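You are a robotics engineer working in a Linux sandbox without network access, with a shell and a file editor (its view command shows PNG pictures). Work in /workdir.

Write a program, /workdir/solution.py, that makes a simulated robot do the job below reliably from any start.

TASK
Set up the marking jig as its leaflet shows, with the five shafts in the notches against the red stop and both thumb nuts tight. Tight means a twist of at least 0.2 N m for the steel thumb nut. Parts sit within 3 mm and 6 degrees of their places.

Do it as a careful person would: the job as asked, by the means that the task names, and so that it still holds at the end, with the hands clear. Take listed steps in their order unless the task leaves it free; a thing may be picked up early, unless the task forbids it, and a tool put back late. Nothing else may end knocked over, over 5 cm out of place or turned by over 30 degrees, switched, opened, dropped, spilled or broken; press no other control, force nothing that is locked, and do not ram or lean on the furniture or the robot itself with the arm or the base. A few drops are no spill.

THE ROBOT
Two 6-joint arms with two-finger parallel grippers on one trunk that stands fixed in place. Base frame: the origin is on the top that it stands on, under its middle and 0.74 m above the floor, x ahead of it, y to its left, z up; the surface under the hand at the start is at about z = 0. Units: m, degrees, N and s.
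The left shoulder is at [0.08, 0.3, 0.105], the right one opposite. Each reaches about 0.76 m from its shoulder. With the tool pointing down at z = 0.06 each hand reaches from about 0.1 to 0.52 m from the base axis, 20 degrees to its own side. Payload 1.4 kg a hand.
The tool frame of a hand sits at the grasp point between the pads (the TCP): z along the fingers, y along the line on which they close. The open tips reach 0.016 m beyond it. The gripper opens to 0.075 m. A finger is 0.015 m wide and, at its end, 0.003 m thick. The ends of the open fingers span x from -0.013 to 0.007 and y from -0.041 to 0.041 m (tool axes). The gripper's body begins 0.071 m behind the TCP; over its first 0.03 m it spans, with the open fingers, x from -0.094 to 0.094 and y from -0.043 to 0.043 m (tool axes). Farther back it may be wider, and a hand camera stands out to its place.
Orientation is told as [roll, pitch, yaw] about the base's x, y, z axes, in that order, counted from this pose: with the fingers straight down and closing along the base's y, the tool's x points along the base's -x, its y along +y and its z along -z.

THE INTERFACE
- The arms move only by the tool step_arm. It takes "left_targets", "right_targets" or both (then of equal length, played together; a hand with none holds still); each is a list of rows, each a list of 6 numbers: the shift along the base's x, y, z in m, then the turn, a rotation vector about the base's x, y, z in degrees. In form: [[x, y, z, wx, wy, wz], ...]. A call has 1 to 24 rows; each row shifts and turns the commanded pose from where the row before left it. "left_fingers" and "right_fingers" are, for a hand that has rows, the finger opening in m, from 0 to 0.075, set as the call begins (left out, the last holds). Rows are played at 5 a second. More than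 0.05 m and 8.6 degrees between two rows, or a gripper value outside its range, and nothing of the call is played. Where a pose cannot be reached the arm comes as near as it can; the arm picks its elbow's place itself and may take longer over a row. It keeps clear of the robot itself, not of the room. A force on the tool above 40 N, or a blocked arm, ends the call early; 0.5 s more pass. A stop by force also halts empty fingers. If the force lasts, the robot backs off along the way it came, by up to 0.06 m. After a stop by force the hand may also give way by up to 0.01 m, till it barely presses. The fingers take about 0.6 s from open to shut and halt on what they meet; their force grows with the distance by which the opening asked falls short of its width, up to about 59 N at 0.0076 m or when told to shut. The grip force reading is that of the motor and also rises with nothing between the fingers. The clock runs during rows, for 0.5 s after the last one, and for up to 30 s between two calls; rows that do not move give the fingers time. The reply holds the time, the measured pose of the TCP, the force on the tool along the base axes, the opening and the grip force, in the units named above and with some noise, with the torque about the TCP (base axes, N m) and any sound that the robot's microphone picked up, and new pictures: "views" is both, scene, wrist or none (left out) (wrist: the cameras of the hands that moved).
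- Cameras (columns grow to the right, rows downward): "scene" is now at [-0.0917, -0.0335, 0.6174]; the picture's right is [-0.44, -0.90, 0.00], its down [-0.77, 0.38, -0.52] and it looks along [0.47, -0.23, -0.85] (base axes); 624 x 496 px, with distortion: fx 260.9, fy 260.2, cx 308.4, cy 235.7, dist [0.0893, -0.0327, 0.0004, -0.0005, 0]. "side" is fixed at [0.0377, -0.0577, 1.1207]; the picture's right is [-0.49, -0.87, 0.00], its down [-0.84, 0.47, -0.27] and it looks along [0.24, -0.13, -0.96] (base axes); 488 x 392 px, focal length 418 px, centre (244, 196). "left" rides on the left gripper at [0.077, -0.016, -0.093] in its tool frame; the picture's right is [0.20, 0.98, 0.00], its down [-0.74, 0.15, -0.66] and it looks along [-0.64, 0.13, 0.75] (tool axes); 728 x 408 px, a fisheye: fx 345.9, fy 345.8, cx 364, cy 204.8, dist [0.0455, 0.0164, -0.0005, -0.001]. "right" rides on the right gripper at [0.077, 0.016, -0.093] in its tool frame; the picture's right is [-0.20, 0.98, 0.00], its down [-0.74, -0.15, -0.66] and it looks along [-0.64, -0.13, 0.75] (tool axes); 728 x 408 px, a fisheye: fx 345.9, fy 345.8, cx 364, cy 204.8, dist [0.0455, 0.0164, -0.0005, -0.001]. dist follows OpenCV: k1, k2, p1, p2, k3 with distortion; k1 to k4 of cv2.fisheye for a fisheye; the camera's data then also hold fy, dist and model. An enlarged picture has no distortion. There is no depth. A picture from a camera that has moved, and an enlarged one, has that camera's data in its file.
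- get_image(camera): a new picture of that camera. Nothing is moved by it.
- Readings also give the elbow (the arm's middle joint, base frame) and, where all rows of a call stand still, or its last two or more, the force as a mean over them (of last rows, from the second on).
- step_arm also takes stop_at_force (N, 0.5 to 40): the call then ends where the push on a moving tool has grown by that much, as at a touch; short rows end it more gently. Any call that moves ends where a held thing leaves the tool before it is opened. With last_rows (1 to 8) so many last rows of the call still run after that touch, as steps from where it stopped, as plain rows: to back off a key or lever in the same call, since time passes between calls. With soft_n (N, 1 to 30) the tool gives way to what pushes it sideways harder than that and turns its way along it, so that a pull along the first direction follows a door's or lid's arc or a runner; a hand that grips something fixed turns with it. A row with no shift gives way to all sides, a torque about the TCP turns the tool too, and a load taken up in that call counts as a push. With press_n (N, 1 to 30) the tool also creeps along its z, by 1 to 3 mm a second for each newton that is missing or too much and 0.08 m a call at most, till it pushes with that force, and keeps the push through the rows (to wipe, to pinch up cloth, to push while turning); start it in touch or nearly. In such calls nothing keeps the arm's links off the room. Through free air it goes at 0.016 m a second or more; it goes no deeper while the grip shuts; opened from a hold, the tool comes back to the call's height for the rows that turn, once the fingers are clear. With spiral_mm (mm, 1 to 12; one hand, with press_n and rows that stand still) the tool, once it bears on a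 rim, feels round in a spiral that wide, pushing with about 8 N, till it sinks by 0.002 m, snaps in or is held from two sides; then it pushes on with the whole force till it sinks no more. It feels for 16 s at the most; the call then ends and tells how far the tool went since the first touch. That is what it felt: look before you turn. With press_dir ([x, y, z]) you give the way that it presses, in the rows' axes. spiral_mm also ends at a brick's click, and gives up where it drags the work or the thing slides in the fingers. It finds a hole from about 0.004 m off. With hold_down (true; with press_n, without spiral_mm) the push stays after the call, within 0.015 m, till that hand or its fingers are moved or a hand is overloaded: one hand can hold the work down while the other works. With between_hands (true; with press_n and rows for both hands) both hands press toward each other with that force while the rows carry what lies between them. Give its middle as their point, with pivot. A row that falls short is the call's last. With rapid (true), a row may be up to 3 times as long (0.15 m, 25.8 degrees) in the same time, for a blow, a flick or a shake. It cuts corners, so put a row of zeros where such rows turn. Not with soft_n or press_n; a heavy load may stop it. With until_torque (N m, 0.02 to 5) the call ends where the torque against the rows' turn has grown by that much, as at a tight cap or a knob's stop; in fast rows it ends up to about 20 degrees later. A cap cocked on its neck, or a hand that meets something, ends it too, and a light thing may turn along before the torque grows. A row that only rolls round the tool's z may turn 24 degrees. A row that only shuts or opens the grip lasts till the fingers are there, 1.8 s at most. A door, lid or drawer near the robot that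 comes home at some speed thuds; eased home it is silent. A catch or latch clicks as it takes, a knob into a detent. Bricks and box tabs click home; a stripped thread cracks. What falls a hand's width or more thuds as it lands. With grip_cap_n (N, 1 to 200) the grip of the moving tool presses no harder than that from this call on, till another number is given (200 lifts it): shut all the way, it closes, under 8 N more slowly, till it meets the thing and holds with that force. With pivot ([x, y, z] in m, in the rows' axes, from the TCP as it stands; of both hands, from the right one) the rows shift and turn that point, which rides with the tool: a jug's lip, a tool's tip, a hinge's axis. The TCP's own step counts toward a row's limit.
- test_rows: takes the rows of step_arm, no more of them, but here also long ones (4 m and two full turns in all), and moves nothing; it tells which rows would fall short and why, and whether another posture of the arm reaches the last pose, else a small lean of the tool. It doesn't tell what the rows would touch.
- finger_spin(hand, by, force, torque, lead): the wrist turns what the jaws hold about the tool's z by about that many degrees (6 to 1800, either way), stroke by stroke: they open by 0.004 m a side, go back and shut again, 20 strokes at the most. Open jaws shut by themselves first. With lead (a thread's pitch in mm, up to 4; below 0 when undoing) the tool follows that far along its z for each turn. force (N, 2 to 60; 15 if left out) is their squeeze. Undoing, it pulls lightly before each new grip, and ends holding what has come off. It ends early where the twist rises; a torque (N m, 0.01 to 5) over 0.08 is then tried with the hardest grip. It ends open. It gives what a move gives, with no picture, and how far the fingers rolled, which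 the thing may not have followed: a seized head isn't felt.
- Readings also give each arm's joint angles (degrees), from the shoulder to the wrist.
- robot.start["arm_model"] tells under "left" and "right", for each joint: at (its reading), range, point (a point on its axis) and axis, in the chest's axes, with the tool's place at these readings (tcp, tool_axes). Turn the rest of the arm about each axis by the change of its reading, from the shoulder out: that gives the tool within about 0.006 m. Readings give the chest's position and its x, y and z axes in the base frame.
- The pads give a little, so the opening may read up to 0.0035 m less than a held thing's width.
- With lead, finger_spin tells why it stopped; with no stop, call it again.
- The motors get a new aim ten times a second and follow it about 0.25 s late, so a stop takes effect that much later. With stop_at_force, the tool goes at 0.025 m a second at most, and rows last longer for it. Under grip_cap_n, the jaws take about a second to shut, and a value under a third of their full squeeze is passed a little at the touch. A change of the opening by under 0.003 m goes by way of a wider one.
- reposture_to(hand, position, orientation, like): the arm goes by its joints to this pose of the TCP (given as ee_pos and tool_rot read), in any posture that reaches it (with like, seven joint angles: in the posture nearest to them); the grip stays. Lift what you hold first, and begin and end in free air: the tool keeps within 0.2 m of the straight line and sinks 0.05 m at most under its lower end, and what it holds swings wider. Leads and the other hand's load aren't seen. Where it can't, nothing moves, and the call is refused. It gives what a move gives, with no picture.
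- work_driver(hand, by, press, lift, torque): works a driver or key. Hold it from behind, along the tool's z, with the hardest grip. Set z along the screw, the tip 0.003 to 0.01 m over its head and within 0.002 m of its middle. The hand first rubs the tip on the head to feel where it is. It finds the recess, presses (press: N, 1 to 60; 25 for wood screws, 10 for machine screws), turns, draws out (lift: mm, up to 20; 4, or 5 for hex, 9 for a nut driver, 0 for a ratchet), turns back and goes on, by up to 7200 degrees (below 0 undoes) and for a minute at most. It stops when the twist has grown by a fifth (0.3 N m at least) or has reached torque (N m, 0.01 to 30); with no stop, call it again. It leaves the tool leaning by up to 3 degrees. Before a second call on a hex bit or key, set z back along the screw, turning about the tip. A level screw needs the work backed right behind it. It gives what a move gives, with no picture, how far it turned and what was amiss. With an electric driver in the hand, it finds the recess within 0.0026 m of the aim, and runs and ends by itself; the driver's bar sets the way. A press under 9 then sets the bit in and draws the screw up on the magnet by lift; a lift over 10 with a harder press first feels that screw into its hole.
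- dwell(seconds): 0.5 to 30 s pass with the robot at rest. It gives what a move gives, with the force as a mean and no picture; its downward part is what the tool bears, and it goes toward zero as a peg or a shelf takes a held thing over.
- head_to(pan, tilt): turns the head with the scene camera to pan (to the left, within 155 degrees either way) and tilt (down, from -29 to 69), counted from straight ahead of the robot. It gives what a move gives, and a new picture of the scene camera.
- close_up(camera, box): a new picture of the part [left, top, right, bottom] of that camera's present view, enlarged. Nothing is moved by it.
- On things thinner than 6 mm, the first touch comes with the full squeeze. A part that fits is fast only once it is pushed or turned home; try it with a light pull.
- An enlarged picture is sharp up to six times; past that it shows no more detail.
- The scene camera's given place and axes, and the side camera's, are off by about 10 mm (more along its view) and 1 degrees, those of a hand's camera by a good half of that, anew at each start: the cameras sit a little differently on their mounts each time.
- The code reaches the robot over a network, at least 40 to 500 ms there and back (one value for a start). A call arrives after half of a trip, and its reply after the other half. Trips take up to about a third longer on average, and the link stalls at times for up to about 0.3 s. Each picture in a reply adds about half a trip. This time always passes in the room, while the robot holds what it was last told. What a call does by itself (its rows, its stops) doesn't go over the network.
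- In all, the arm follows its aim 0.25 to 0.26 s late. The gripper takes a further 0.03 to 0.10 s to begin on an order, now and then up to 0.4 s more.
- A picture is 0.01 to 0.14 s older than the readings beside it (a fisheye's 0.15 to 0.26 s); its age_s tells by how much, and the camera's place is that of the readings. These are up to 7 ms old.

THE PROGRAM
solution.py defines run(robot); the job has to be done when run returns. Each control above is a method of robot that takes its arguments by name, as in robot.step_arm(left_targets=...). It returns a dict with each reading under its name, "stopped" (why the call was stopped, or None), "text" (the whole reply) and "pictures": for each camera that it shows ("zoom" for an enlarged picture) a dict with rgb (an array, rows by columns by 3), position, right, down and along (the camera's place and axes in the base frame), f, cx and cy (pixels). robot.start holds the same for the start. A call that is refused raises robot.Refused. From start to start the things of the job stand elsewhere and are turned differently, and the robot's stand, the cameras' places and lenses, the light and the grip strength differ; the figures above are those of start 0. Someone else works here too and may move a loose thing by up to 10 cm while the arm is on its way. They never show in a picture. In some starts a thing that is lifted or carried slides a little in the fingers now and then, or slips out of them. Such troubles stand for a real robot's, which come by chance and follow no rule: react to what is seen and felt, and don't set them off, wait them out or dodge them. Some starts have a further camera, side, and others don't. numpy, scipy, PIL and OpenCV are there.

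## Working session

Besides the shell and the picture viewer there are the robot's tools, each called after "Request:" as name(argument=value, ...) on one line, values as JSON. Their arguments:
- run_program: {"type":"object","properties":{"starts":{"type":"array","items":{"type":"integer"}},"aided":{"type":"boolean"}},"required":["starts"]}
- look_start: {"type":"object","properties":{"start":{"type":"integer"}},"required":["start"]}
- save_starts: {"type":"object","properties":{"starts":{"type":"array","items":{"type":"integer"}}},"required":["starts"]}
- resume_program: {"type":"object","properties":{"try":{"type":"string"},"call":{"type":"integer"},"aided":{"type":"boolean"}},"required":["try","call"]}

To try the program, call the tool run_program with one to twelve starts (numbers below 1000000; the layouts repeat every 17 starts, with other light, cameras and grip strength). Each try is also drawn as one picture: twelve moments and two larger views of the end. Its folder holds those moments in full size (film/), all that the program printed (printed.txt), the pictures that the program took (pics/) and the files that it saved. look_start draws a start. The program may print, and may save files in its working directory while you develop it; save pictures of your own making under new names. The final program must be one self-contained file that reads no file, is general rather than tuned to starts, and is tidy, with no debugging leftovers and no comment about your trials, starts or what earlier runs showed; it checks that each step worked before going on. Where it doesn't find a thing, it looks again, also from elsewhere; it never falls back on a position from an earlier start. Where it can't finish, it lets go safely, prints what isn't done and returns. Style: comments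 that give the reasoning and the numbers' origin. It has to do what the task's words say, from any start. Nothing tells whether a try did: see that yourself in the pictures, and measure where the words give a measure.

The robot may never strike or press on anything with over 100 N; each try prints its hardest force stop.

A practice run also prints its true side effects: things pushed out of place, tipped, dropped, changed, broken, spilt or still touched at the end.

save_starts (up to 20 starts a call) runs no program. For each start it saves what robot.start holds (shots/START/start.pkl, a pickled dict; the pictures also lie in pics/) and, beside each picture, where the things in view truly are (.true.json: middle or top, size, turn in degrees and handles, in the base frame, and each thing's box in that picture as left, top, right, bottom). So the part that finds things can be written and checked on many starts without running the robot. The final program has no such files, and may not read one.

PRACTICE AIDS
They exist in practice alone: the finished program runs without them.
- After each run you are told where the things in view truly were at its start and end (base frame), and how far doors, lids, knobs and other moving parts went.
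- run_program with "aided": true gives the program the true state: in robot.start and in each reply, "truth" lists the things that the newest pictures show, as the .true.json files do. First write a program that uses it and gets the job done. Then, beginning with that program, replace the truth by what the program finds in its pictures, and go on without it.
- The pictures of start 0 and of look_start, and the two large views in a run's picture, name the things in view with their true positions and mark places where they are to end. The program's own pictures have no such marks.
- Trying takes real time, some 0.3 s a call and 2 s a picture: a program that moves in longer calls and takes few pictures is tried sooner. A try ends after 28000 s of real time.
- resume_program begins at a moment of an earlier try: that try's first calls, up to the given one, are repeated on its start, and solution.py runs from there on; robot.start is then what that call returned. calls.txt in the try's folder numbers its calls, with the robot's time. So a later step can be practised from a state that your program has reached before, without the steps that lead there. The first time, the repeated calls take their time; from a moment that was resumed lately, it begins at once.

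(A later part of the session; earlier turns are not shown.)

```bash
cd /workdir && cat src/g_rig.py src/c_shapes.py
```

```text
# ---------------------------------------------------------------------------
# The robot: its head and its two hands.
# ---------------------------------------------------------------------------

class Trouble(Exception):
    """A step did not go as it should."""


SETBACKS = (Trouble, ValueError, cv2.error)    # a fit, too, can break down, on a picture that shows nothing of use


class Head(Carrier):
    def __init__(self, rig):
        # The task gives 10 mm, more along the view, and 1 degree.
        super().__init__(rig.belief, np.r_[np.array([10, 10, 20]) * MM, np.ones(3) * DEG])
        self.rig, self.read = rig, np.eye(4)

    def update(self):
        self.basis = carry_over(self.read[:3, :3], np.zeros(3))
        self.T = twisted(self.read, self.basis @ self.errors)

    def overview(self, pan):
        """The bench in ten pictures, each enlarged some four times."""
        whole = self.rig.call("head_to", pan=pan, tilt=60)["pictures"]["scene"]
        self.read = camera_pose(whole)
        self.update()
        # From 22 degrees above the line of sight (the leaflet) to 27 below (the mast's foot).
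        rows = np.linspace(*whole["cy"] + whole["f"] * np.tan(np.array([-22, 27]) * DEG), 3)
        columns = np.linspace(0, whole["rgb"].shape[1], 6)
        tiles = []
        for (top, bottom), (left, right) in itertools.product(*map(itertools.pairwise, (rows, columns))):
            box = [max(left - 8, 0), top - 6, min(right + 8, columns[-1]), bottom + 6]
            tiles.append(self.rig.close_up("scene", box))
        return Overview(tiles, self, inverse(self.read))


class Hand(Carrier):
    # The readings come from the motors, and the tool truly lies elsewhere. Pictures of fixed things
    # from many postures are met to 0.5 mm by errors of these sizes: the joints' offsets, their sag
    # under gravity, the place and tilt of the arm's base, and a rest that changes with the posture.
    SLACK = np.r_[np.full(3, 0.8 * MM), np.full(3, 0.15 * DEG)]
    SIGMAS = np.r_[np.array([1.0, 1.2, 1.2, 3, 2.2, 2.4, 0.4, 0.4, 0.5, 0.5]) * DEG,
                   np.array([9, 9, 5]) * MM, DEG, DEG, SLACK]
    LEVERS = np.array([0.4, 0.25, 0.1, 0.1])    # the usual levers of gravity, joints two to five
    # Friction stops each joint about this far short of its aim: half of what it loses when it turns back.
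    LAG = np.array([0.09, 0.2, 0.16, 0.13, 0.12, 0.12]) * DEG
    SPRING = 0.4 / MM                           # N with which the tool pushes for the way by which it is held up
    BOX = [114, 0, 614, 408]                    # the part of the fisheye's picture around the fingers

    def __init__(self, rig, name, side):
        super().__init__(rig.belief, self.SIGMAS)
        self.rig, self.name, self.arm = rig, name, Arm(side)
        self.q = self.stand = self.width = None
        self.lag = np.zeros(6)        # how far each joint is behind its aim
        self.strain = np.zeros(6)     # how far the rows have run ahead of the tool since it last went freely
        self.nominal = None           # the camera's pose in the tool's frame, as given ...
        self.mount = None             # ... and as it truly is
        self.held = None

    def take(self, reply):
        R = Rotation.from_euler("xyz", reply[self.name + "_tool_rot"], degrees=True).as_matrix()
        self.width = reply[self.name + "_grip_width"]
        self.arrive(pose(reply[self.name + "_ee_pos"], R) @ DOWN)

    def arrive(self, read):
        q = self.arm.joints(read)
        if self.q is not None:
            self.forget(1 - np.exp(-np.linalg.norm(q - self.q) / (30 * DEG)), self.SLACK)
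            # The farther a joint went, the surer it is to trail by the usual amount.
            moved = q - self.q
            sure = np.minimum(np.abs(moved) / (2 * DEG), 1)
            reckoned = (self.lag - moved).clip(-2 * self.LAG, 2 * self.LAG)
            self.lag = (1 - sure) * reckoned + sure * self.LAG * np.sign(moved)
        self.q = q
        self.update()

    def update(self):
        base = pose(self.arm.base)
        self.stand = twisted(base, np.r_[self.errors[10:15], 0]) @ inverse(base)
        self.T, joints = self.tool(self.q), self.arm.jacobian(self.q + self.errors[:6])
        tilts = carry_over(np.eye(3), self.T[:3, 3] - self.arm.base)[:, :5]
        self.basis = np.c_[joints, joints[:, 1:5] * self.loads(self.q), tilts, np.eye(6)]

    def loads(self, q):
        return -self.arm.jacobian(q)[2, 1:5] / self.LEVERS

    def tool(self, q):
        """Where the tool truly is when the joints read q."""
        bent = q + self.errors[:6] + np.r_[0, self.errors[6:10] * self.loads(q), 0]
        return twisted(self.stand @ self.arm.tool(bent), self.errors[15:])

    def posture(self, T):
        """About what the joints read with the tool truly at T, or at each of a stack."""
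        return self.arm.joints(inverse(self.stand) @ T) - self.errors[:6]

    def aim(self, T):
        """Just what the joints read with the tool truly at T."""
        q = rough = self.posture(T)
        for _ in range(3):
            q = q + rough - self.posture(self.tool(q))
        return q

    def leeway(self, T):
        """How far each joint is from an end of its range, as it reads and as it truly stands.

        The elbow's also ends with the camera 65 mm from the upper arm's axis, as test_rows tells.
        """
        q = np.array([self.posture(T), self.arm.joints(T)])
        leeway, bent = np.minimum(q - LOWEST, HIGHEST - q), q[..., 2] > 115 * DEG
        leeway[bent, 2] = np.minimum(leeway[bent, 2], (self.arm.gap(q[bent]) - 65 * MM) / 0.2)
        return leeway.min(0)

    @property
    def solids(self):
        return [Solid(fingers_shape(round(self.width / MM)), self.T), Solid(SHAPES["palm"], self.T)]

    @property
    def trunk(self):
        """What stands on the bench of this arm, and its upper arm."""
        turret, upper = self.stand @ np.array(self.arm.links(self.q)[:2])
        return [Solid(SHAPES["foot"], self.stand @ pose(self.arm.base)),
                Solid(SHAPES["turret"], turret), Solid(SHAPES["upper arm"], upper)]

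    def rows(self, path, pace=1.0):
        """The rows that lead the readings from here through the postures of path.

        A row goes 40 mm and 7 degrees at most, times pace. A joint that is to move is
        given its lag on top, so that it moves as far as it should.
        """
        postures = [self.q]
        for q in path:
            start = postures[-1]
            probes = self.arm.tool(np.linspace(start, q, 9))
            steps = np.array([twist_to(a, b) for a, b in itertools.pairwise(probes)]).reshape(8, 2, 3)
            count = 8 * (np.linalg.norm(steps, axis=2) / [40 * MM, 7 * DEG]).max() / pace
            postures += list(np.linspace(start, q, int(count) + 2)[1:])
        aims, lead = [self.q + self.lag], self.lag
        for a, b in itertools.pairwise(postures):
            lead = lead + (self.LAG * np.sign(b - a) - lead) * np.minimum(np.abs(b - a) / (0.15 * DEG), 1)
            aims.append(b + lead)
        self.lag = aims[-1] - self.q
        return [(twist_to(a, b) / ROW).tolist() for a, b in itertools.pairwise(self.arm.tool(np.array(aims)))]

    def line(self, T):
        """The postures on the straight way to the true pose T."""
        start = self.arm.tool(self.q)
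        twist = twist_to(start, self.arm.tool(self.aim(T)))
        count = int(max(np.linalg.norm(twist[:3]) / (12 * MM), np.linalg.norm(twist[3:]) / (6 * DEG))) + 1
        return [self.arm.joints(twisted(start, twist * (k + 1) / count)) for k in range(count)]

    def play(self, rows, opening=None, **options):
        start = self.arm.tool(self.q)
        strain, self.strain = self.strain, np.zeros(6)
        reply = self.rig.play({self: rows}, opening, **options)
        if not reply["stopped"]:    # a stop takes the aim back to the tool
            self.strain = strain + np.sum(rows, 0) * ROW - twist_to(start, self.arm.tool(self.q))
            if "press_n" in options:
                self.strain[2] = -reply[self.name + "_ft_force"][2] / self.SPRING
        return reply

    def relax(self):
        """Takes the aim back to where the tool has been held up, so that it does not spring on when freed."""
        count = int(max(np.abs(self.strain) / np.repeat([10 * MM, 3 * DEG], 3)))
        if count:
            self.play([(-self.strain / ROW / count).tolist()] * count + [STILL])

    def slide(self, T, pace=1.0, **options):
        """Straight to T. The last row lets the arm come to rest."""
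        return self.play(self.rows(self.line(T), pace) + [STILL], **options)

    def settle(self, T, within):
        """Straight to T, and on until the readings agree. A degree counts as 1.5 mm."""
        for _ in range(3):
            off = twist_to(self.T, T)
            if max(np.linalg.norm(off[:3]), np.linalg.norm(off[3:]) / DEG * 1.5 * MM) < within:
                return
            self.slide(T)
        if np.linalg.norm(self.T[:3, 3] - T[:3, 3]) > within + 6 * MM:
            raise Trouble(f"the {self.name} hand is held up")

    def reposture(self, q):
        """Lets the robot find its own way to posture q."""
        T = self.arm.tool(q) @ DOWN
        self.rig.call("reposture_to", hand=self.name, position=T[:3, 3].tolist(),
                      orientation=Rotation.from_matrix(T[:3, :3]).as_euler("xyz", degrees=True).tolist(),
                      like=list(self.rig.robot.start[self.name + "_joint angles"]))

    def grip(self, opening, **options):
        return self.play([STILL] * 3, opening, **options)

    def picture(self):
        picture = self.rig.close_up(self.name, self.BOX)
        if self.nominal is None:
            self.nominal = self.mount = inverse(self.arm.tool(self.q)) @ camera_pose(picture)
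        self.arrive(camera_pose(picture) @ inverse(self.nominal))
        return picture

    def view(self):
        return View(self.picture(), self, self.mount)

    def calibrate(self):
        """Finds how the camera truly sits, from the outline of the fingers at two openings."""
        # The task gives a good half of 10 mm and 1 degree, more along the view.
        fingers, doubt = np.eye(4), spread((5.5, 4.5, 6.5), 0.4)
        for opening in (WIDE, 0.04):
            self.grip(opening)
            view = View(self.picture(), Solid(None, np.eye(4)), self.nominal)
            seen = view.locate(fingers_shape(round(self.width / MM, 1)), fingers, doubt, [])
            if seen.support < 0.7:
                return False
            fingers, doubt = seen.T, seen.doubt
        self.mount = inverse(fingers) @ self.nominal
        return True


ROW = np.repeat([1, DEG], 3)    # a row's units
STILL = [0.0] * 6
WIDE = 0.075


class Rig:
    def __init__(self, robot):
        self.robot, self.belief = robot, Belief()
        self.head, self.hands = Head(self), [Hand(self, "left", 1), Hand(self, "right", -1)]
        for hand in self.hands:
            hand.take(robot.start)

    def call(self, control, **arguments):
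        try:
            reply = getattr(self.robot, control)(**arguments)
        except self.robot.Refused as refusal:
            raise Trouble(f"{control} was refused: {refusal}") from None
        for hand in self.hands:
            hand.take(reply)
        return reply

    def close_up(self, camera, box):
        return self.robot.close_up(camera=camera, box=[round(edge) for edge in box])["pictures"]["zoom"]

    def play(self, rows, opening=None, **options):
        """Plays each hand's rows, 24 to a call. A stop that was not asked for is Trouble."""
        count, reply = max(map(len, rows.values())), None
        for first in range(0, count, 24):
            arguments = dict(options)
            for hand, own in rows.items():
                arguments[hand.name + "_targets"] = (own + [STILL] * (count - len(own)))[first:first + 24]
                if opening is not None:
                    arguments[hand.name + "_fingers"] = float(np.clip(opening, 0, WIDE))
            reply = self.call("step_arm", **arguments)
            if reply["stopped"]:
                if not options:
                    raise Trouble(f"the move was stopped: {reply['stopped']}")
                break
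        return reply


# The sizes were measured by laying these models over enlarged pictures.
HOLES = [(-45, 53), (45, 53)]
STUDS = [(-104, -5), (104, -5)]
PIN_ROWS = (19, -29)
BOARD_HOLES = list(itertools.product((-58, 58), (-28, 28)))
PLATE_TOP, STUD_TOP = 16, 66


def plate_shape():
    shape = Shape().box(244, 134, 2.2, PLATE_TOP)
    for x, y in HOLES:
        shape.ring(x, y, PLATE_TOP, 6).ring(x, y, PLATE_TOP, 4.1)
    for x, y in itertools.product((-81, 81), PIN_ROWS):
        shape.rod(x, y, PLATE_TOP, 28.5, 3, (None, 1.5))
    for x, y in STUDS:
        shape.rod(x, y, PLATE_TOP, STUD_TOP, 3.9, (None, 1.3))
    return shape


def board_shape():
    """It has holes for the dowels at one end and pegs at the other; room is left for pegs at both."""
    shape = Shape().box(168, 104, 0.7, 14)
    for y in (-28, 28):
        shape.rod(0, y, 14, 21.5, 3.4, (None, 0))
    for x, y in BOARD_HOLES:
        shape.block((x - 2.5, x + 2.5), (y - 2.5, y + 2.5), (14, 21))
    return shape


def leaflet_shape():
    """An A3 sheet that leans back by 30 degrees from its lower edge, with a frame printed 8.4 mm inside."""
    section = [(0, 0), (0, 2), (148, 259), (152, 257), (152, 0)]
    shape = Shape().solid([(x, y, z) for x, z in section for y in (-210, 210)])
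    for inset in (0, 8.4):
        corners = [(297, 210 - inset), (inset, 210 - inset), (inset, inset - 210), (297, inset - 210)]
        shape.line(*[(0.5 * up, y, 2.1 + 0.866 * up) for up, y in corners])
    return shape


@functools.cache
def fingers_shape(opening):
    """Two pointed wedges, so many mm apart. Their far sides (-x) flare out toward the motor.

    Each section gives z, the x of the far side and the thickness, as seen and as felt against a stud.
    """
    sections = [(15.8, -4.3, 2.8), (1.7, -16.6, 5.3), (-11.4, -30, 7.6), (-42, -66, 20.4), (-50, -92, 23.2),
                (-62, -94, 25)]
    seen = [(-16.6, 0, 1.7), (-4.3, 0, 15.6), (6.6, 0, 15.8), (6.6, 2.8, 15.8), (6.7, 7.6, -11.4),
            (6.8, 22.8, -47.8)]
    shape = Shape()
    for side in (-1, 1):
        shape.line(*[(x, side * (y + opening / 2), z) for x, y, z in seen])
        for pair in itertools.pairwise(sections):
            shape.solid([(x, side * (y + opening / 2), z) for z, far, thick in pair
                         for x, y in itertools.product((far, 6.7), (0, thick))])
    return shape


class Seat(NamedTuple):
    kind: str
    place: tuple     # of the part's middle in the plate's frame, in mm
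    travel: float    # how many mm the part goes straight down after it first meets the jig

    @property
    def T(self):
        return pose(np.array(self.place) * MM) @ turned(0, np.pi / 2 * (self.kind == "shaft"))


SEATS = [    # in the order of the leaflet's steps 2 to 8; step 1, the plate, is in place
    *[Seat("dowel", (x, y, 22), 11) for x, y in HOLES],
    Seat("stop", (0, 53, 30), 23),
    *[Seat("rail", (0, y, 27), 13) for y in PIN_ROWS],
    *[Seat("sleeve", (x, y, 31.5), 50) for x, y in STUDS],
    *[Seat("shaft", (x, -4.2, 39.8), 5) for x in NOTCHES],
    Seat("bar", (0, -5, 51.3), 19),
    *[Seat("nut", (x, y, 66.8), 7) for x, y in STUDS],
]

SHAPES = {
    "plate": plate_shape(),
    "board": board_shape(),
    "rack": Shape().box(168, 78, 0.7, 4).comb(168, 30, 38, 4, 17.5, 6).comb(168, -38, -30, 4, 17.5, 6),
    "stop": Shape().box(160, 15, -14, 14),
    "rail": Shape().comb(180, -8, 8, -11, 11, 7).ring(-81, 0, 11, 4.2).ring(81, 0, 11, 4.2),
    "bar": Shape().box(232, 20.1, -4, 5.5).block((-80, 80), (-8, 8), (-6, -4)),    # a pad bears on the shafts
    "shaft": Shape().rod(0, 0, -50, 50, 6, (1, 1)),
    "dowel": Shape().rod(0, 0, -16.4, 16.4, 4, (0.4, 0.4)),    # 34 long, but its ends are domed
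    "sleeve": Shape().rod(0, 0, -15.5, 15.5, 9, (0.4, 0.4)),
    "nut": Shape().rod(0, 0, -1.5, 9.5, 12.8).rod(0, 0, -9.5, -1.5, 7.5),
    "leaflet": leaflet_shape(),
    # The robot's own parts, rounded up.
    "palm": Shape().block((-96, 8), (-45, 45), (-200, -62)),
    "camera": Shape().block((8, 96), (-42, 42), (-125, -69)),
    "wrist": Shape().block((-104, 16), (-55, 55), (-290, -200)),
    "elbow": Shape().block((-50, 50), (-50, 50), (-50, 50)),
    "foot": Shape().block((-38, 38), (-104, 104), (0, 2)),
    "turret": Shape().block((-42, 48), (-36, 36), (0, 136)),
    # What the robot keeps its hand out of, around its turret and foot; test_rows tells where.
    "sweep": Shape().rod(0, 0, 0, 118, 66).rod(0, 0, 0, 126, 52).rod(0, 0, 0, 138, 38).solid(
        [(x, side * y, z) for x in (-44, 44) for side in (-1, 1) for y, z in ((110, 0), (110, 20), (70, 70))]),
    "upper arm": Shape().block((-32, 32), (-36, 36), (-30, 300)),
    "mast": Shape().rod(12, 0, 0, 25, 54).solid(
        [(x + dx, y, z) for x, z in ((10, 25), (-90, 450)) for dx in (-32, 32) for y in (-32, 32)]),
}
for end, face in itertools.product((-1, 1), repeat=2):
    SHAPES["stop"].ring(45 * end, 0, 14 * face, 4.5)
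    SHAPES["bar"].ring(104 * end, 0, 1 + 5 * face, 5)
for face in (-1, 1):
    SHAPES["sleeve"].ring(0, 0, 15.5 * face, 4.6)
    SHAPES["nut"].ring(0, 0, 9.5 * face, 5)
```

```bash
cd /workdir && cat rp.py devrun.py t70.py crops.py res.sh lg.sh; cat dev_solution.py; cat solution.py | head -20
```

```text
"""offline helpers: recorded pictures by call number"""
import json,glob,re,pickle,os
from lib import *
def pics(run):
    d=f'/workdir/runs/{run}'; zs=sorted(glob.glob(d+'/pics/*_zoom.png'),key=lambda f:int(f.split('/')[-1].split('_')[0]))
    calls=[int(l.split()[0]) for l in open(d+'/calls.txt') if 'close_up' in l]
    return dict(zip(calls[-len(zs):],zs))
def loadpic(f):
    j=json.load(open(f[:-4]+'.json')); j['rgb']=cv2.imread(f)[:,:,::-1].copy(); return j
def load(path,robot=None):
    class Q(pickle.Unpickler):
        def persistent_load(s,k): return SHAPES[k]
    job=Q(open(path,"rb")).load(); job.rig.robot=robot
    for t in job.bench.things: t.__dict__.setdefault("verdicts",[])
    return job
def state(run,n):
    ns=[int(f.split('state')[-1][:-4]) for f in glob.glob(f'/workdir/runs/{run}/state*.pkl')]
    return load(f'/workdir/runs/{run}/state{max(k for k in ns if k<=n)}.pkl')
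def width(run,n):
    w=None
    for l in open(f'/workdir/runs/{run}/log.txt'):
        m=re.match(r'\[(\d+) .* w([\d.]+)',l)
        if m and int(m[1])<=n: w=float(m[2])*MM
    return w
def at(job,run,n,side):
    h=job.rig.hands[side]; p=loadpic(pics(run)[n]); h.width=width(run,n)
    h.arrive(camera_pose(p)@inverse(h.nominal)); return h,View(p,h,h.mount)
def overview(job,run,n):
    """the head overview whose last tile is call n"""
    P=pics(run); head=job.rig.head
    return Overview([loadpic(P[k]) for k in range(n-9,n+1)],head,inverse(head.read))
_load=load
def load(path,robot=None):
    job=_load(path,robot)
    for h,s in zip(job.rig.hands,(1,-1)): h.arm=Arm(s)
    return job
import sys,os,time,pickle,traceback
sys.path.insert(0,'/workdir')
import lib
from lib import *
LOG=open('log.txt','w',buffering=1)
G={'n':0,'pic':0,'clock':0,'job':None,'view':None,'truth':None,'drawn':[],'t0':time.time(),'limit':5400}
def log(*a): print(f"[{G['n']} {G['clock']:.0f}s]",*a,file=LOG)
def fmt(v,p=1): return '['+' '.join(f'{x:.{p}f}' for x in np.ravel(v))+']'
class Spy:
    def __init__(s,robot): s._r=robot; s.start=robot.start; s.Refused=robot.Refused
    def __getattr__(s,name):
        f=getattr(s._r,name)
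        def g(**k):
            if time.time()-G['t0']>G['limit']: raise RuntimeError('dev time limit')
            flush(); r=f(**k); G['n']+=1; G['clock']=r.get('clock',G['clock']) or G['clock']
            if r.get('truth'): G['truth']=r['truth']
            if name!='close_up':
                hs=[h for h in('left','right') if h+'_targets' in k or k.get('hand')==h]
                t=name+' '+' '.join(f"{a}={b}" for a,b in k.items() if not a.endswith('targets'))
                for h in hs:
                    if h+'_targets' in k:
                        R=np.array(k[h+'_targets']); t+=f" {h[0]}{len(R)}{fmt(R.sum(0)*[1e3,1e3,1e3,1,1,1])}"
                    t+=f" ->{fmt(np.array(r[h+'_ee_pos'])*1e3)}{fmt(r[h+'_tool_rot'])} F{fmt(r[h+'_ft_force'],0)} M{fmt(r[h+'_ft_torque'],2)} w{r[h+'_grip_width']*1e3:.1f}"
                if r.get('stopped'): t+=' STOPPED '+str(r['stopped'])
                extra=[l for l in r.get('text','').split('\n') if l.strip() and not l.startswith(('left','right','clock','chest','head pan'))]
                log('  .',t,' | '.join(extra)[:400])
            return r
        return g
def wrap(cls,name,before=None,after=None):
    f=getattr(cls,name)
    def g(self,*a,**k):
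        if before: before(self,*a,**k)
        r=f(self,*a,**k)
        if after: after(r,self,*a,**k)
        return r
    setattr(cls,name,g)
_sight=Bench.sight
def sight(self,view,body,*a,**k):
    T=body.T; L=inverse(view.carrier.T)@T; d=np.sqrt(np.diag(self.belief.between(body,view.carrier)))*U
    seen=_sight(self,view,body,*a,**k); G['view']=view; G['drawn'].append((body,Body(body.kind,seen.T),view.carrier.T@L@inverse(T)))
    G['drawn'][-1][1].T=view.carrier.T@L@inverse(T)@seen.T
    if type(view) is View or seen.support<.6: log(f"    see {body.kind}{'*' if isinstance(body.parent,Hand) else ''} s{seen.support:.2f} n{seen.count} z{seen.surprise:.1f} off{fmt(twist_to(T,seen.T)*U)} sd{fmt(d)}>{fmt(np.sqrt(np.diag(seen.doubt))*U)}")
    return seen
Bench.sight=sight
_view=Hand.view
def flush():
    v=G['view']; job=G['job']
    if v is not None and type(v) is View and job:
        bodies={b:(b if b in job.bench.things else s) for b,s,_ in G['drawn']}
        im=draw(v,list(bodies.values()),job.bench.but(*bodies)); cv2.imwrite(f"k{G['n']:04d}.jpg",im,[1,88])
        hand=v.carrier; t=f"  look tool{fmt(hand.T[:3,3]*1e3)}"
        if hand.held: t+=f" held{fmt(hand.held.local[:3,3]*1e3)} z{fmt(hand.held.local[:3,2],2)}"
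        log(t+truth_text(job,hand.held or G['drawn'][-1][0]))
    G['view']=None; G['drawn']=[]
def truth_text(job,part):
    if part is None or not job.bench.all('plate'): return ''
    job.plate=job.bench.plate
    rel=inverse(job.plate.T)@part.T; t=f" {part.kind}@plate{fmt(rel[:3,3]*1e3)} x{fmt(rel[:3,0],3)} z{fmt(rel[:3,2],3)}"
    tr=G['truth'] or []; P=[x for x in tr if x['name']=='jig plate']; C=[x for x in tr if KIND.get(x['name'])==part.kind]
    if P: G['plate']=P[0]
    if C and 'plate' in G:
        c=min(C,key=lambda x:np.linalg.norm(np.array(x['centre'])-part.at)); Tp=truth_body(G['plate']).T
        if Tp[:3,0]@job.plate.T[:3,0]<0: Tp=Tp@turned(2,np.pi)
        t+=f" TRUE{fmt(apply(inverse(Tp),np.array(c['centre']))*1e3)} tilt{c['tilt']}"
    return t
def save(job,tag):
    r=job.rig.robot; job.rig.robot=None
    class P(pickle.Pickler):
        def persistent_id(s,o):
            if isinstance(o,Shape): return [k for k,v in SHAPES.items() if v is o][0]
    with open(f"state{G['n']}.pkl",'wb') as f: P(f).dump(job)
    job.rig.robot=r; log('SAVED',tag)
def load(path,robot):
    class Q(pickle.Unpickler):
        def persistent_load(s,k): return SHAPES[k]
    job=Q(open(path,"rb")).load(); job.rig.hands[0].arm,job.rig.hands[1].arm=Arm(1),Arm(-1); job.rig.robot=robot; G['job']=job; G['n']=int(path.split('state')[-1][:-4]); return job
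def tiltof(T): return round(np.degrees(np.arccos(np.clip(-T[2,2],-1,1))))
def on_leg(job,leg,*a):
    save(job,'leg'); log(f"LEG {leg.part.kind} {leg.hand.name} cost{leg.cost:.1f} last={leg.topple is None} from{fmt(leg.part.at*1e3,0)} tilt{tiltof(leg.part.T@leg.grip)} to{fmt(leg.goal[:3,3]*1e3,0)} tilt{tiltof(leg.goal@leg.grip)} grip{fmt(leg.grip[:3,3]*1e3,0)} cpu{time.process_time():.0f}")
wrap(Job,'carry_out',on_leg)
wrap(Job,'tighten',lambda job,*a:save(job,'tighten'))
wrap(Job,'recover',lambda job,*a:save(job,'recover'))
wrap(Job,'wring',None,lambda r,*a:log(f'WRING {r:.2f}'))
wrap(Job,'sits',None,lambda r,job,part,seat:log(f'SITS {r} {misfit(part,job.bench.plate.T@seat.T)*1e3:.1f}') if misfit(part,job.bench.plate.T@seat.T)<.01 else 0)
for n in ('pick','insert','lay','set_down','let_go','survey','seek','unload','recover','tighten','start_nut','confirm'):
    if hasattr(Job,n): wrap(Job,n,(lambda n:lambda *a,**k:log(n.upper()))(n))
def on_chart(r,b,view):
    rgb=view.rgb; view.rgb=rgb.clip(0,255).astype('u1'); im=draw(view,b.things,b.but(*b.things)); view.rgb=rgb
    cv2.imwrite(f"s{G['n']:04d}.jpg",im,[1,85]); log('THINGS',' '.join(f"{t.kind}{fmt(t.at*1e3,0)}" for t in b.things))
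wrap(Bench,'chart',None,on_chart)
wrap(Hand,'calibrate',None,lambda r,h:log('CAL',h.name,r,fmt(twist_to(h.nominal,h.mount)*U)))
def dbg(what,*a):
    if what=='orient': log(f"    orient share{a[0]} fit{a[1]:.2f} s{a[2].support:.2f} n{a[2].count} z{a[2].surprise:.1f} off{fmt(a[3]*U)} {','.join(t.kind[:2] for t in a[4])}")
    elif what=='identify': log('    identify',' '.join(f"{m:.2f}({o:.2f})@{np.degrees(np.arccos(T[2,2].clip(-1,1))):.0f}" for m,T,o in sorted(a[0],key=lambda x:-x[0])[:7]))
    elif what=='found':
        if G.get('lastkind')!=a[0]: G['k']=0
        G['lastkind']=a[0]; G['k']+=1
        if G['k']<=KINDS[a[0]].count+1: log(f"    cand {a[0]} {a[1]:.2f} s{a[2].support:.2f} {fmt(a[2].T[:3,3]*1e3,0)} z{fmt(a[2].T[:3,2],2)}")
lib.DEBUG=dbg
_init=Trouble.__init__
def tinit(s,*a): log('TROUBLE',*a); Exception.__init__(s,*a)
Trouble.__init__=tinit

def main(robot,state=None):
    job=load(state,Spy(robot)) if state else Job(Spy(robot)); G['job']=job
    try:
        if state and any(t.seat and t.kind=='bar' for t in job.bench.things):
            if job.fill(SEATS): job.tight.remove(SEATS[-2]); job.fill(SEATS)
        else: job.work()
        job.finish(); flush()
        save(job,'end'); print('undone',[s.kind for s in job.undone()])
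    except Exception:
        log(traceback.format_exc()); print(traceback.format_exc()[-600:])

import fcntl,ctypes
_survey=Job.survey
def survey(self,*a,**k):
    self.pilot.fold(*self.rig.hands)
    with open(f'/tmp/survey{os.getpid()%5}.lock','w') as f:
        try: return _survey(self,*a,**k)
        finally:
            flush(); ctypes.CDLL('libc.so.6').malloc_trim(0)
Job.survey=survey

def _print(*a):
    if sys.exc_info()[0] not in (None,Trouble): log('TROUBLE CRASH',traceback.format_exc()); print('CRASH')
    print(*a)
lib.print=_print
def inject(p,robot,tighten=False):
    import random
    rng=random.Random(int(abs(robot.start['left_ee_pos'][0]+robot.start['right_ee_pos'][2])*1e5)+G.get('seed',0))
    _travel=Pilot.travel; _play=Rig.play; _unload=Job.unload
    def travel(self,hand,*a,**k):
        G['drop']=hand if hand.held and not G.get('unloading') and rng.random()<p else None
        try: return _travel(self,hand,*a,**k)
        finally: G['drop']=None
    def unload(self,hand):
        G['unloading']=True
        try: return _unload(self,hand)
        finally: G['unloading']=False
    def play(self,rows,opening=None,**options):
        hand=G.get('drop')
        if hand in rows and len(rows[hand])>4:
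            r=rows[hand]; k=rng.randrange(1,len(r)-2); G['drop']=None
            _play(self,{hand:r[:k]}); log('INJECT',hand.held.kind,fmt(hand.held.at*1e3,0))
            _play(self,{hand:r[k:k+2]},hand.width+0.02); _play(self,{hand:[STILL]*3},0)
            raise Trouble('dropped')
        return _play(self,rows,opening,**options)
    Pilot.travel=travel; Rig.play=play; Job.unload=unload
    if not tighten: Job.tighten=lambda self,nut,seat:self.tight.add(seat)
from rp import *
import sys,time
np.set_printoptions(suppress=True,linewidth=200)
def fresh():
    class R: start={}
    for n,s in (('left',1),('right',-1)):
        T=Arm(s).tool(FOLDED)@DOWN
        R.start.update({n+'_tool_rot':Rotation.from_matrix(T[:3,:3]).as_euler('xyz',degrees=True),n+'_ee_pos':T[:3,3],n+'_grip_width':0.04})
    return Job(R)
def first(run):
    job=fresh(); head=job.rig.head
    f=sorted(glob.glob(f'runs/{run}/pics/0*_scene.json'))[1]
    n=int([l for l in open(f'runs/{run}/calls.txt') if 'head_to' in l][0].split()[0])
    head.read=camera_pose(json.load(open(f))); head.update()
    v=overview(job,run,n+10); job.bench.survey(v); job.bench.chart(v)
    return job,v
if __name__=='__main__':
  for run in sys.argv[1:]:
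    t0=time.time(); job,v=first(run); b=job.bench
    c=collections.Counter(t.kind for t in b.things)
    print(run,'missing',{k:KINDS[k].count-c[k] for k in KINDS if c[k]<KINDS[k].count},'behind',[(t.kind,np.round(t.at*1e3)) for t in b.things if t.at[0]<0.04],round(time.time()-t0))
    m=b.terrain().maps[0]
    cv2.imwrite(f'v/ch_{run}.png',cv2.resize(cv2.applyColorMap(m[::-1,::-1].copy(),cv2.COLORMAP_JET),None,fx=.28,fy=.28,interpolation=cv2.INTER_AREA))
"""crops.py out x0 y0 w h scale cols run:n ... (overlay pictures)"""
import sys,cv2,numpy as np,os
x0,y0,w,h=map(int,sys.argv[1:5]); s=float(sys.argv[5]); cols=int(sys.argv[6]); ims=[]
for a in sys.argv[7:]:
    r,ns=a.split(':')
    for n in ns.split(','):
        if n.endswith('r'):
            from rp import pics; im=cv2.imread(pics(r)[int(n[:-1])]); im=(255*(im/255.)**0.75).astype('u1')
        else: im=cv2.imread(f'/workdir/runs/{r}/k{int(n):04d}.jpg')
        im=cv2.resize(im[y0:y0+h,x0:x0+w],None,fx=s,fy=s,interpolation=cv2.INTER_CUBIC); cv2.putText(im,f"{r.split('start')[1]}:{n}",(4,16),0,.55,(0,255,255),2); ims.append(im)
while len(ims)%cols: ims.append(ims[0]*0)
cv2.imwrite('/workdir/v/m1.png',np.vstack([np.hstack(ims[i:i+cols]) for i in range(0,len(ims),cols)]))
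#!/bin/bash
# res.sh run n: solution.py that resumes the dev run from state n
cat > /workdir/solution.py <<F
import sys; sys.path.insert(0,'/workdir')
from devrun import *
Job.ATTEMPTS=8
def run(robot): main(robot,'/workdir/runs/$1/state$2.pkl')
F
#!/bin/bash
# lg.sh run from to [grep-v] [width]: log lines by call number
awk -v a=$2 -v b=$3 '{n=substr($1,2)+0; if(n>=a&&n<=b)print}' /workdir/runs/$1/log.txt | sed -e 's/ sd\[[^>]*>.*//' -e 's/step_arm //' -e 's/ x\[[^]]*\]//' -e 's/ cpu[0-9.]*//' -e 's/000000[0-9]*//' -e 's/ press_dir=\[0, 0, -1\]//' -e 's/\[0.0 0.0 0.0 0.0 0.0 0.0\]//' -e 's/ [0-9]*s\] */] /' -e 's/; the commanded pose is now the measured one//' -e 's/\(left\|right\)_fingers/f/' -e 's/ | .*//' | grep -v "${4:-@@@}" | cut -c1-${5:-190}
import sys; sys.path.insert(0,'/workdir')
from devrun import *
Job.ATTEMPTS=8
def run(robot): main(robot)
import sys; sys.path.insert(0,'/workdir')
from devrun import *
Job.ATTEMPTS=10
def run(robot):
    inject(0.22,robot); main(robot)
```

```bash
cd /workdir && ./lg.sh 035_start30 118 175 THINGS 210 | head -120; ls runs/035_start30 | grep state
```

```text
[118] see rail* s0.87 n402 z0.7 off[-0.0 -0.0 -0.0 -0.0 0.0 -0.0]
[118] orient share0 fit0.79 s0.75 n158 z1.3 off[0.5 -0.1 -0.4 0.2 0.2 0.4] st,ra,ba,sl,pl,bo
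[118] see stop s0.86 n220 z1.3 off[0.5 -0.1 -0.6 -0.0 -0.1 0.1]
[118] see rack s0.52 n63 z1.9 off[-1.1 -0.6 0.3 -0.0 0.0 0.2]
[118] see bar s0.91 n285 z1.6 off[0.0 0.6 -0.2 0.0 0.0 0.1]
[118] see plate s0.69 n130 z1.2 off[0.1 -0.0 -0.3 0.1 -0.1 0.2]
[118] look tool[242.3 -245.6 88.3] held[-0.9 0.2 6.4] z[0.01 -0.01 -1.00] rail@plate[-0.8 16.2 82.4] z[0.009 0.016 1.000] TRUE[-1.0 16.0 81.0] tilt1
[119] .  r5[1.2 -0.5 -40.4 -0.7 -0.6 0.7] ->[241.1 -232.8 46.5][-1.0 -2.1 91.1] F[-0 0 0] M[0.01 0.07 0.02] w15.5 
[120] see rail* s0.87 n398 z0.3 off[-0.0 -0.0 0.0 -0.0 0.1 -0.0]
[120] orient share0 fit0.74 s0.65 n127 z0.4 off[0.0 -0.5 0.2 0.0 0.0 0.0] st,nu,ba,ra,pl,bo
[120] see stop s0.68 n250 z0.9 off[0.1 -0.4 0.1 -0.0 -0.0 -0.0]
[120] see nut s0.66 n81 z0.7 off[-0.2 0.1 -0.1 -0.1 0.4 0.1]
[120] see bar s0.91 n236 z0.6 off[0.2 0.1 -0.0 -0.0 0.0 0.0]
[120] see plate s0.65 n110 z1.3 off[0.2 -0.2 0.4 -0.1 0.0 0.1]
[120] look tool[243.3 -246.4 48.2] held[-0.9 0.2 6.4] z[0.01 -0.01 -1.00] rail@plate[-0.1 17.2 41.9] z[-0.001 0.006 1.000] TRUE[0.0 18.0 41.0] tilt1
[121] .  r2[1.8 -0.2 3.0 0.2 -0.6 -0.4] ->[241.8 -233.6 47.4][-1.2 -1.8 90.7] F[-2 -0 -2] M[0.03 0.04 0.03] w15.5 
[122] .  r3[-1.1 -0.6 -15.2 -0.3 0.5 0.0] ->[242.5 -233.4 34.2][-1.3 -1.9 90.8] F[0 0 -1] M[-0.03 -0.02 0.00] w15.5 
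[123] .  r2[-0.1 -0.0 -3.8 -0.0 0.0 0.0] ->[242.6 -233.8 32.3][-1.4 -1.9 90.8] F[-1 0 2] M[0.24 -0.01 0.03] w15.5 
[124] . press_n=5 r4 ->[242.4 -233.4 32.3][-1.4 -1.9 90.9] F[0 -0 3] M[0.07 0.06 0.05] w15.5 
[125] see rail* s0.88 n398 z0.4 off[0.0 0.0 0.0 0.1 0.1 -0.0]
[125] orient share0 fit0.74 s0.66 n130 z0.7 off[0.3 -0.2 -0.7 0.1 0.1 0.2] st,nu,ba,sh,ra,pl
[125] see stop s0.68 n188 z0.4 off[-0.1 -0.1 -0.2 -0.0 -0.0 -0.0]
[125] see nut s0.69 n77 z0.6 off[-0.2 0.1 -0.0 -0.2 0.2 0.2]
[125] see bar s0.91 n222 z0.8 off[0.3 0.1 0.0 -0.0 -0.0 0.0]
[125] see plate s0.66 n103 z0.4 off[0.1 0.0 0.0 0.0 -0.0 0.0]
[125] LET_GO
[125] look tool[244.7 -246.9 34.0] plate@plate[0.0 0.0 0.0] z[-0.000 0.000 1.000] TRUE[0.0 0.0 33.0] tilt0
[126] . f=0.026 r3 ->[242.1 -233.6 32.3][-1.2 -2.0 90.8] F[-1 0 -1] M[-0.01 0.02 -0.03] w25.7 
[127] .  r3[0.9 0.7 38.4 0.2 -0.4 -0.1] ->[244.1 -233.5 64.4][-1.7 -2.0 90.9] F[0 -0 -1] M[0.02 -0.01 0.00] w25.7 
[127] CONFIRM
[128] orient share0 fit0.82 s0.75 n284 z0.8 off[-0.0 -0.8 -0.0 0.0 0.2 0.1] ra,st,ba,nu,pl,sh,sl,ra,bo
[128] see stop s0.79 n184 z0.4 off[0.0 -0.1 -0.3 -0.0 -0.0 -0.0]
[128] see bar s0.92 n268 z0.5 off[0.1 0.1 -0.3 -0.0 0.0 0.0]
[128] see rail s0.87 n429 z1.6 off[-0.2 -0.4 0.8 -0.2 1.0 0.2]
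[128] SITS True 1.3
[128] SAVED leg
[128] LEG rail right cost0.1 last=True from[55 -502 11] tilt0 to[197 -246 27] tilt0 grip[1 0 8]
[128] look tool[246.6 -246.8 66.0] rail@plate[0.4 18.8 27.7] z[-0.004 0.017 1.000] TRUE[0.0 19.0 27.0] tilt0
[129] . f=0.026 r24[-77.3 -224.3 34.1 2.8 -0.3 -153.0] ->[167.3 -457.6 99.7][0.9 -2.6 -62.1] F[-0 1 -1] M[0.00 -0.01 0.03] w25.7 
[130] . f=0.026 r13[-120.9 -51.9 3.1 0.5 -1.8 -76.4] ->[47.4 -510.5 103.5][2.9 -1.9 -138.5] F[-0 -0 0] M[-0.02 0.01 0.02] w25.7 
[131] see rail s0.72 n384 z1.5 off[0.1 -0.4 1.3 0.1 -0.3 -0.3]
[131] look tool[58.2 -505.3 98.6] rail@plate[257.5 -168.1 10.6] z[0.002 -0.008 1.000] TRUE[257.0 -170.0 11.0] tilt0
[132] .  r3[-2.8 3.4 -57.0 0.3 -0.1 -0.1] ->[44.8 -507.3 47.6][2.9 -1.9 -138.8] F[-0 -1 0] M[0.04 -0.01 -0.02] w25.7 
[133] see rail s0.81 n401 z1.4 off[-0.1 -0.3 -0.2 -0.6 -0.2 0.0]
[133] PICK
[133] look tool[56.7 -501.0 43.4] rail@plate[257.7 -168.2 10.6] z[-0.008 -0.012 1.000] TRUE[257.0 -170.0 11.0] tilt0
[134] .  r4[-0.5 -1.7 -24.8 -0.7 -0.4 0.1] ->[43.6 -508.8 22.3][3.2 -1.8 -138.9] F[0 -0 0] M[0.02 -0.01 -0.02] w25.7 
[135] . f=0.0 r3 ->[43.5 -508.6 22.0][3.2 -1.8 -139.0] F[-1 -0 1] M[0.06 0.04 0.04] w15.8 
[136] .  r7[0.5 -0.6 32.4 -0.5 0.1 -0.1] ->[44.1 -508.4 50.7][3.3 -1.9 -138.9] F[1 -0 -1] M[-0.05 0.00 0.01] w15.8 
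[137] see rail* s0.81 n397 z2.2 off[0.5 1.2 0.8 -0.4 0.0 0.0]
[137] INSERT
[137] look tool[55.7 -502.2 46.4] held[-0.3 0.0 6.4] z[0.01 -0.01 -1.00] rail@plate[258.2 -168.0 39.1] z[-0.017 -0.012 1.000] TRUE[258.0 -170.0 39.0] tilt0
[138] .  r24[164.4 146.1 107.8 -2.5 2.3 132.1] ->[210.0 -364.4 160.0][0.6 -4.2 -7.0] F[1 -2 -1] M[0.00 -0.05 -0.02] w15.8 
[139] .  r18[-17.4 132.8 -76.7 -3.6 0.7 97.1] ->[190.4 -230.6 84.6][-0.1 -2.5 90.3] F[-1 -0 -1] M[-0.07 0.00 -0.03] w15.8 
[140] see rail* s0.83 n398 z0.9 off[-0.1 -0.0 0.1 0.0 -0.1 -0.0]
[140] orient share0 fit0.82 s0.76 n322 z0.7 off[0.0 -0.5 0.8 -0.2 0.1 -0.1] ra,st,ra,sl,ba,pl,sh
[140] see rail s0.82 n440 z2.0 off[0.4 -0.0 -0.0 0.1 -0.4 -0.1]
[140] see stop s0.80 n281 z1.7 off[0.2 0.1 -0.5 -0.0 -0.1 -0.0]
[140] see rack s0.69 n70 z1.1 off[-0.4 -0.3 -0.2 -0.0 -0.0 0.1]
[140] see plate s0.67 n107 z1.2 off[0.2 0.0 -0.0 -0.0 -0.1 0.1]
[140] look tool[194.5 -244.8 86.1] held[-0.3 0.1 6.3] z[0.01 -0.01 -1.00] rail@plate[-0.7 -31.9 79.7] z[0.008 0.011 1.000] TRUE[-1.0 -32.0 79.0] tilt0
[141] .  r4[1.9 -1.3 -37.4 -0.7 -0.5 0.0] ->[191.4 -230.5 48.0][-0.2 -2.0 90.6] F[-0 0 -1] M[0.00 0.04 0.00] w15.8 
[142] see rail* s0.82 n396 z0.3 off[-0.0 -0.0 0.0 -0.1 0.1 -0.0]
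[142] orient share0 fit0.80 s0.72 n290 z0.7 off[-0.5 -0.3 0.1 -0.2 -0.1 -0.1] ra,st,sl,ba,ra,bo,sh,pl
[142] see rail s0.83 n405 z1.8 off[0.1 0.3 -0.7 -0.0 -0.2 -0.0]
[142] see stop s0.68 n276 z0.9 off[0.1 0.0 0.0 -0.0 -0.1 -0.0]
[142] see sleeve s0.90 n92 z1.5 off[-0.5 -0.5 0.5 0.0 0.1 0.0]
[142] see plate s0.84 n81 z1.6 off[0.5 9.2 0.2 0.1 0.0 0.3]
[142] look tool[196.0 -244.3 48.4] held[-0.3 0.1 6.3] z[0.01 -0.01 -1.00] rail@plate[8.4 -30.9 42.3] z[-0.004 0.011 1.000] TRUE[-1.0 -30.0 42.0] tilt0
[143] .  r2[2.1 9.5 1.6 0.3 -0.8 0.1] ->[192.4 -221.8 47.1][-0.7 -1.9 90.6] F[1 -1 -2] M[0.02 0.01 0.01] w15.8 
[144] .  r3[-1.4 -1.2 -14.3 -0.3 0.3 -0.0] ->[193.1 -221.1 43.9][-1.0 -2.2 90.6] F[1 0 11] M[0.26 0.17 0.05] w15.8 
[145] . press_n=6 r4 ->[193.1 -221.1 44.0][-1.1 -2.1 90.6] F[1 0 8] M[0.23 0.15 0.07] w15.8 
[146] . press_n=10 spiral_mm=4 r4 ->[188.5 -218.7 39.3][-3.6 -0.3 89.8] F[0 -0 -2] M[-0.03 -0.01 -0.01] w15.8 STOPPED stopped in row 4 (right hand): it sank and bears again, or is held from two sides the right 
[147] .  r2[0.8 0.6 14.1 0.4 -0.4 0.0] ->[188.9 -217.8 49.5][-3.6 -0.5 89.8] F[1 -1 -3] M[0.01 -0.06 0.01] w15.8 
[148] see rail* s0.82 n404 z1.4 off[-0.1 -0.0 0.1 6.0 -0.0 0.0]
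[148] orient share0 fit0.49 s0.41 n293 z1.0 off[-0.7 0.1 0.9 0.1 0.1 0.1] ra,st,sl,ba,ra,bo,sh,pl
[148] orient share0.1 fit0.62 s0.49 n271 z2.3 off[-2.1 -9.7 2.3 -0.1 0.2 -0.4] ra,st,sl,ba,ra,bo,sh,pl
[148] see rail s0.84 n325 z2.6 off[1.1 0.0 -1.5 0.2 -0.5 0.1]
[148] see stop s0.76 n262 z1.5 off[0.2 0.0 -0.2 -0.0 -0.1 -0.1]
[148] see sleeve s0.14 n91 z1.2 off[0.0 -0.2 -0.9 -0.1 -0.3 0.0]
[148] see plate s0.70 n86 z2.1 off[0.1 12.7 0.1 0.0 0.0 0.5]
[148] look tool[195.5 -225.3 51.3] held[-0.2 0.1 6.1] z[0.11 -0.01 -0.99] rail@plate[0.5 -31.1 45.0] z[0.074 -0.048 0.996] TRUE[-13.0 -31.0 44.0] tilt6
[149] .  r2[1.2 0.9 -3.3 -4.6 3.1 1.3] ->[188.7 -214.4 46.0][-0.5 2.9 91.3] F[0 -2 -2] M[0.01 -0.02 0.02] w15.8 
[150] see rail* s0.82 n404 z0.3 off[-0.0 -0.0 0.0 -0.0 0.1 0.0]
[150] orient share0 fit0.39 s0.33 n269 z3.0 off[0.0 4.6 -0.5 -0.4 -0.2 -0.2] ra,st,sl,ba,bo,sh,pl
[150] orient share0.1 fit0.65 s0.63 n246 z3.3 off[-0.2 -13.4 -0.5 -0.3 -0.3 -0.4] ra,st,sl,ba,bo,sh,pl
[150] see rail s0.88 n405 z2.5 off[0.1 -1.1 -0.3 0.3 -0.5 0.2]
[150] see stop s0.71 n260 z1.6 off[0.1 -0.0 -0.2 -0.1 0.0 -0.1]
[150] see sleeve s0.02 n92 z1.8 off[-0.6 -2.9 0.6 0.1 -0.1 0.3]
[150] see plate s0.63 n87 z2.2 off[-0.6 0.2 0.1 -0.0 0.2 0.1]
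[150] look tool[196.0 -210.1 49.3] held[-0.2 0.1 6.1] z[0.11 -0.01 -0.99] rail@plate[-15.5 -30.5 42.9] z[0.020 0.013 1.000] TRUE[-16.0 -31.0 41.0] tilt1
[151] .  r3[0.4 -16.2 0.4 -1.0 -0.9 -0.6] ->[189.8 -228.6 47.8][-1.2 3.6 90.8] F[0 1 -2] M[0.05 0.01 0.00] w15.8 
[152] .  r2[-0.7 -0.5 -2.9 -0.6 0.0 -0.1] ->[188.7 -231.1 45.7][-1.1 4.6 90.5] F[-2 1 -1] M[-0.03 -0.07 -0.05] w15.8 
[153] .  r2[0.3 1.4 0.5 0.6 -0.2 0.3] ->[188.8 -230.5 45.6][-1.2 4.6 90.8] F[-0 0 -2] M[-0.03 -0.01 0.01] w15.8 
[154] .  r3[-0.7 -0.4 -13.8 -0.4 0.4 -0.0] ->[190.1 -230.6 34.3][-1.6 4.7 90.8] F[1 0 -1] M[-0.02 0.01 -0.01] w15.8 
[155] .  r2[-0.0 0.1 -5.5 0.1 -0.1 -0.0] ->[190.4 -229.9 32.1][-1.7 4.6 90.8] F[0 -1 4] M[0.39 0.05 0.02] w15.8 
[156] . press_n=5 r4 ->[190.5 -229.8 31.8][-1.8 4.6 90.8] F[1 -1 6] M[0.32 0.11 -0.06] w15.8 
[157] see rail* s0.86 n401 z0.6 off[0.0 0.0 0.0 0.4 0.2 0.0]
[157] orient share0 fit0.67 s0.63 n250 z1.1 off[1.2 -0.2 -0.5 0.3 -0.3 -0.2] ra,st,ba,sl,bo,sh,pl
[157] see rail s0.87 n392 z1.3 off[0.4 -0.0 -0.2 0.1 -0.3 -0.1]
[157] see stop s0.71 n260 z0.5 off[0.0 0.0 -0.1 0.0 -0.0 0.0]
[157] see bar s0.51 n132 z1.2 off[0.4 1.9 -0.2 -0.2 0.1 0.2]
[157] see plate s0.89 n91 z2.0 off[-0.7 11.9 0.2 0.1 0.1 0.4]
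[157] LET_GO
[157] look tool[196.6 -226.1 35.7] plate@plate[0.0 0.0 0.0] z[-0.000 0.000 1.000] TRUE[0.0 0.0 33.0] tilt0
[158] . f=0.026 r3 ->[193.6 -229.4 32.0][-2.6 4.8 90.7] F[0 0 4] M[0.00 0.05 -0.05] w25.5 
[159] .  r3[1.0 1.8 37.3 0.3 -0.3 0.1] ->[191.1 -230.8 63.2][-1.7 4.9 90.8] F[-0 -1 -1] M[-0.01 -0.07 0.01] w25.6 
[159] CONFIRM
[160] orient share0 fit0.40 s0.33 n420 z1.4 off[0.6 1.4 0.9 0.2 0.4 -0.2] ra,ra,st,sl,ba,pl,ra,bo
[160] orient share0.1 fit0.69 s0.63 n403 z3.3 off[0.8 -12.3 0.2 0.5 0.2 -0.3] ra,ra,st,sl,ba,pl,ra,bo
[160] see rail s0.86 n413 z1.8 off[0.4 -1.1 -0.3 0.3 -0.4 -0.1]
[160] see stop s0.67 n281 z1.4 off[0.0 -0.1 0.0 -0.2 -0.0 -0.1]
[160] see rail s0.81 n458 z1.7 off[-0.2 -0.7 1.8 -0.3 0.7 0.2]
[160] SITS True 2.4
[160] RECOVER
[160] SAVED recover
[160] look tool[197.0 -216.1 66.8] rail@plate[0.6 -29.2 28.7] z[-0.005 0.011 1.000] TRUE[0.0 -29.0 27.0] tilt0
[161] .  r24[151.6 -68.8 246.4 47.2 -44.1 -83.5] ->[341.3 -298.1 308.0][-0.1 -64.0 0.3] F[0 0 2] M[-0.02 0.08 0.04] w25.6 
[162] .  r7[-95.0 0.1 202.1 -0.1 -46.7 -0.0] ->[248.2 -298.9 511.1][-179.7 -69.4 179.5] F[1 1 -3] M[0.00 -0.08 -0.07] w25.6 
[162] SURVEY
state0.pkl
state106.pkl
state128.pkl
state160.pkl
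state195.pkl
state20.pkl
state206.pkl
state209.pkl
state222.pkl
state23.pkl
state232.pkl
state254.pkl
state257.pkl
state270.pkl
state273.pkl
state286.pkl
state289.pkl
state302.pkl
state321.pkl
state334.pkl
state345.pkl
state44.pkl
state84.pkl
```

```bash
cd /workdir && python3 - <<'E'
import cv2; print(cv2.imread('runs/035_start30/k0142.jpg').shape)
E
python3 crops.py 0 0 1000 800 0.8 2 035_start30:140,142 && echo ok
```

```text
(728, 728, 3)
ok
```

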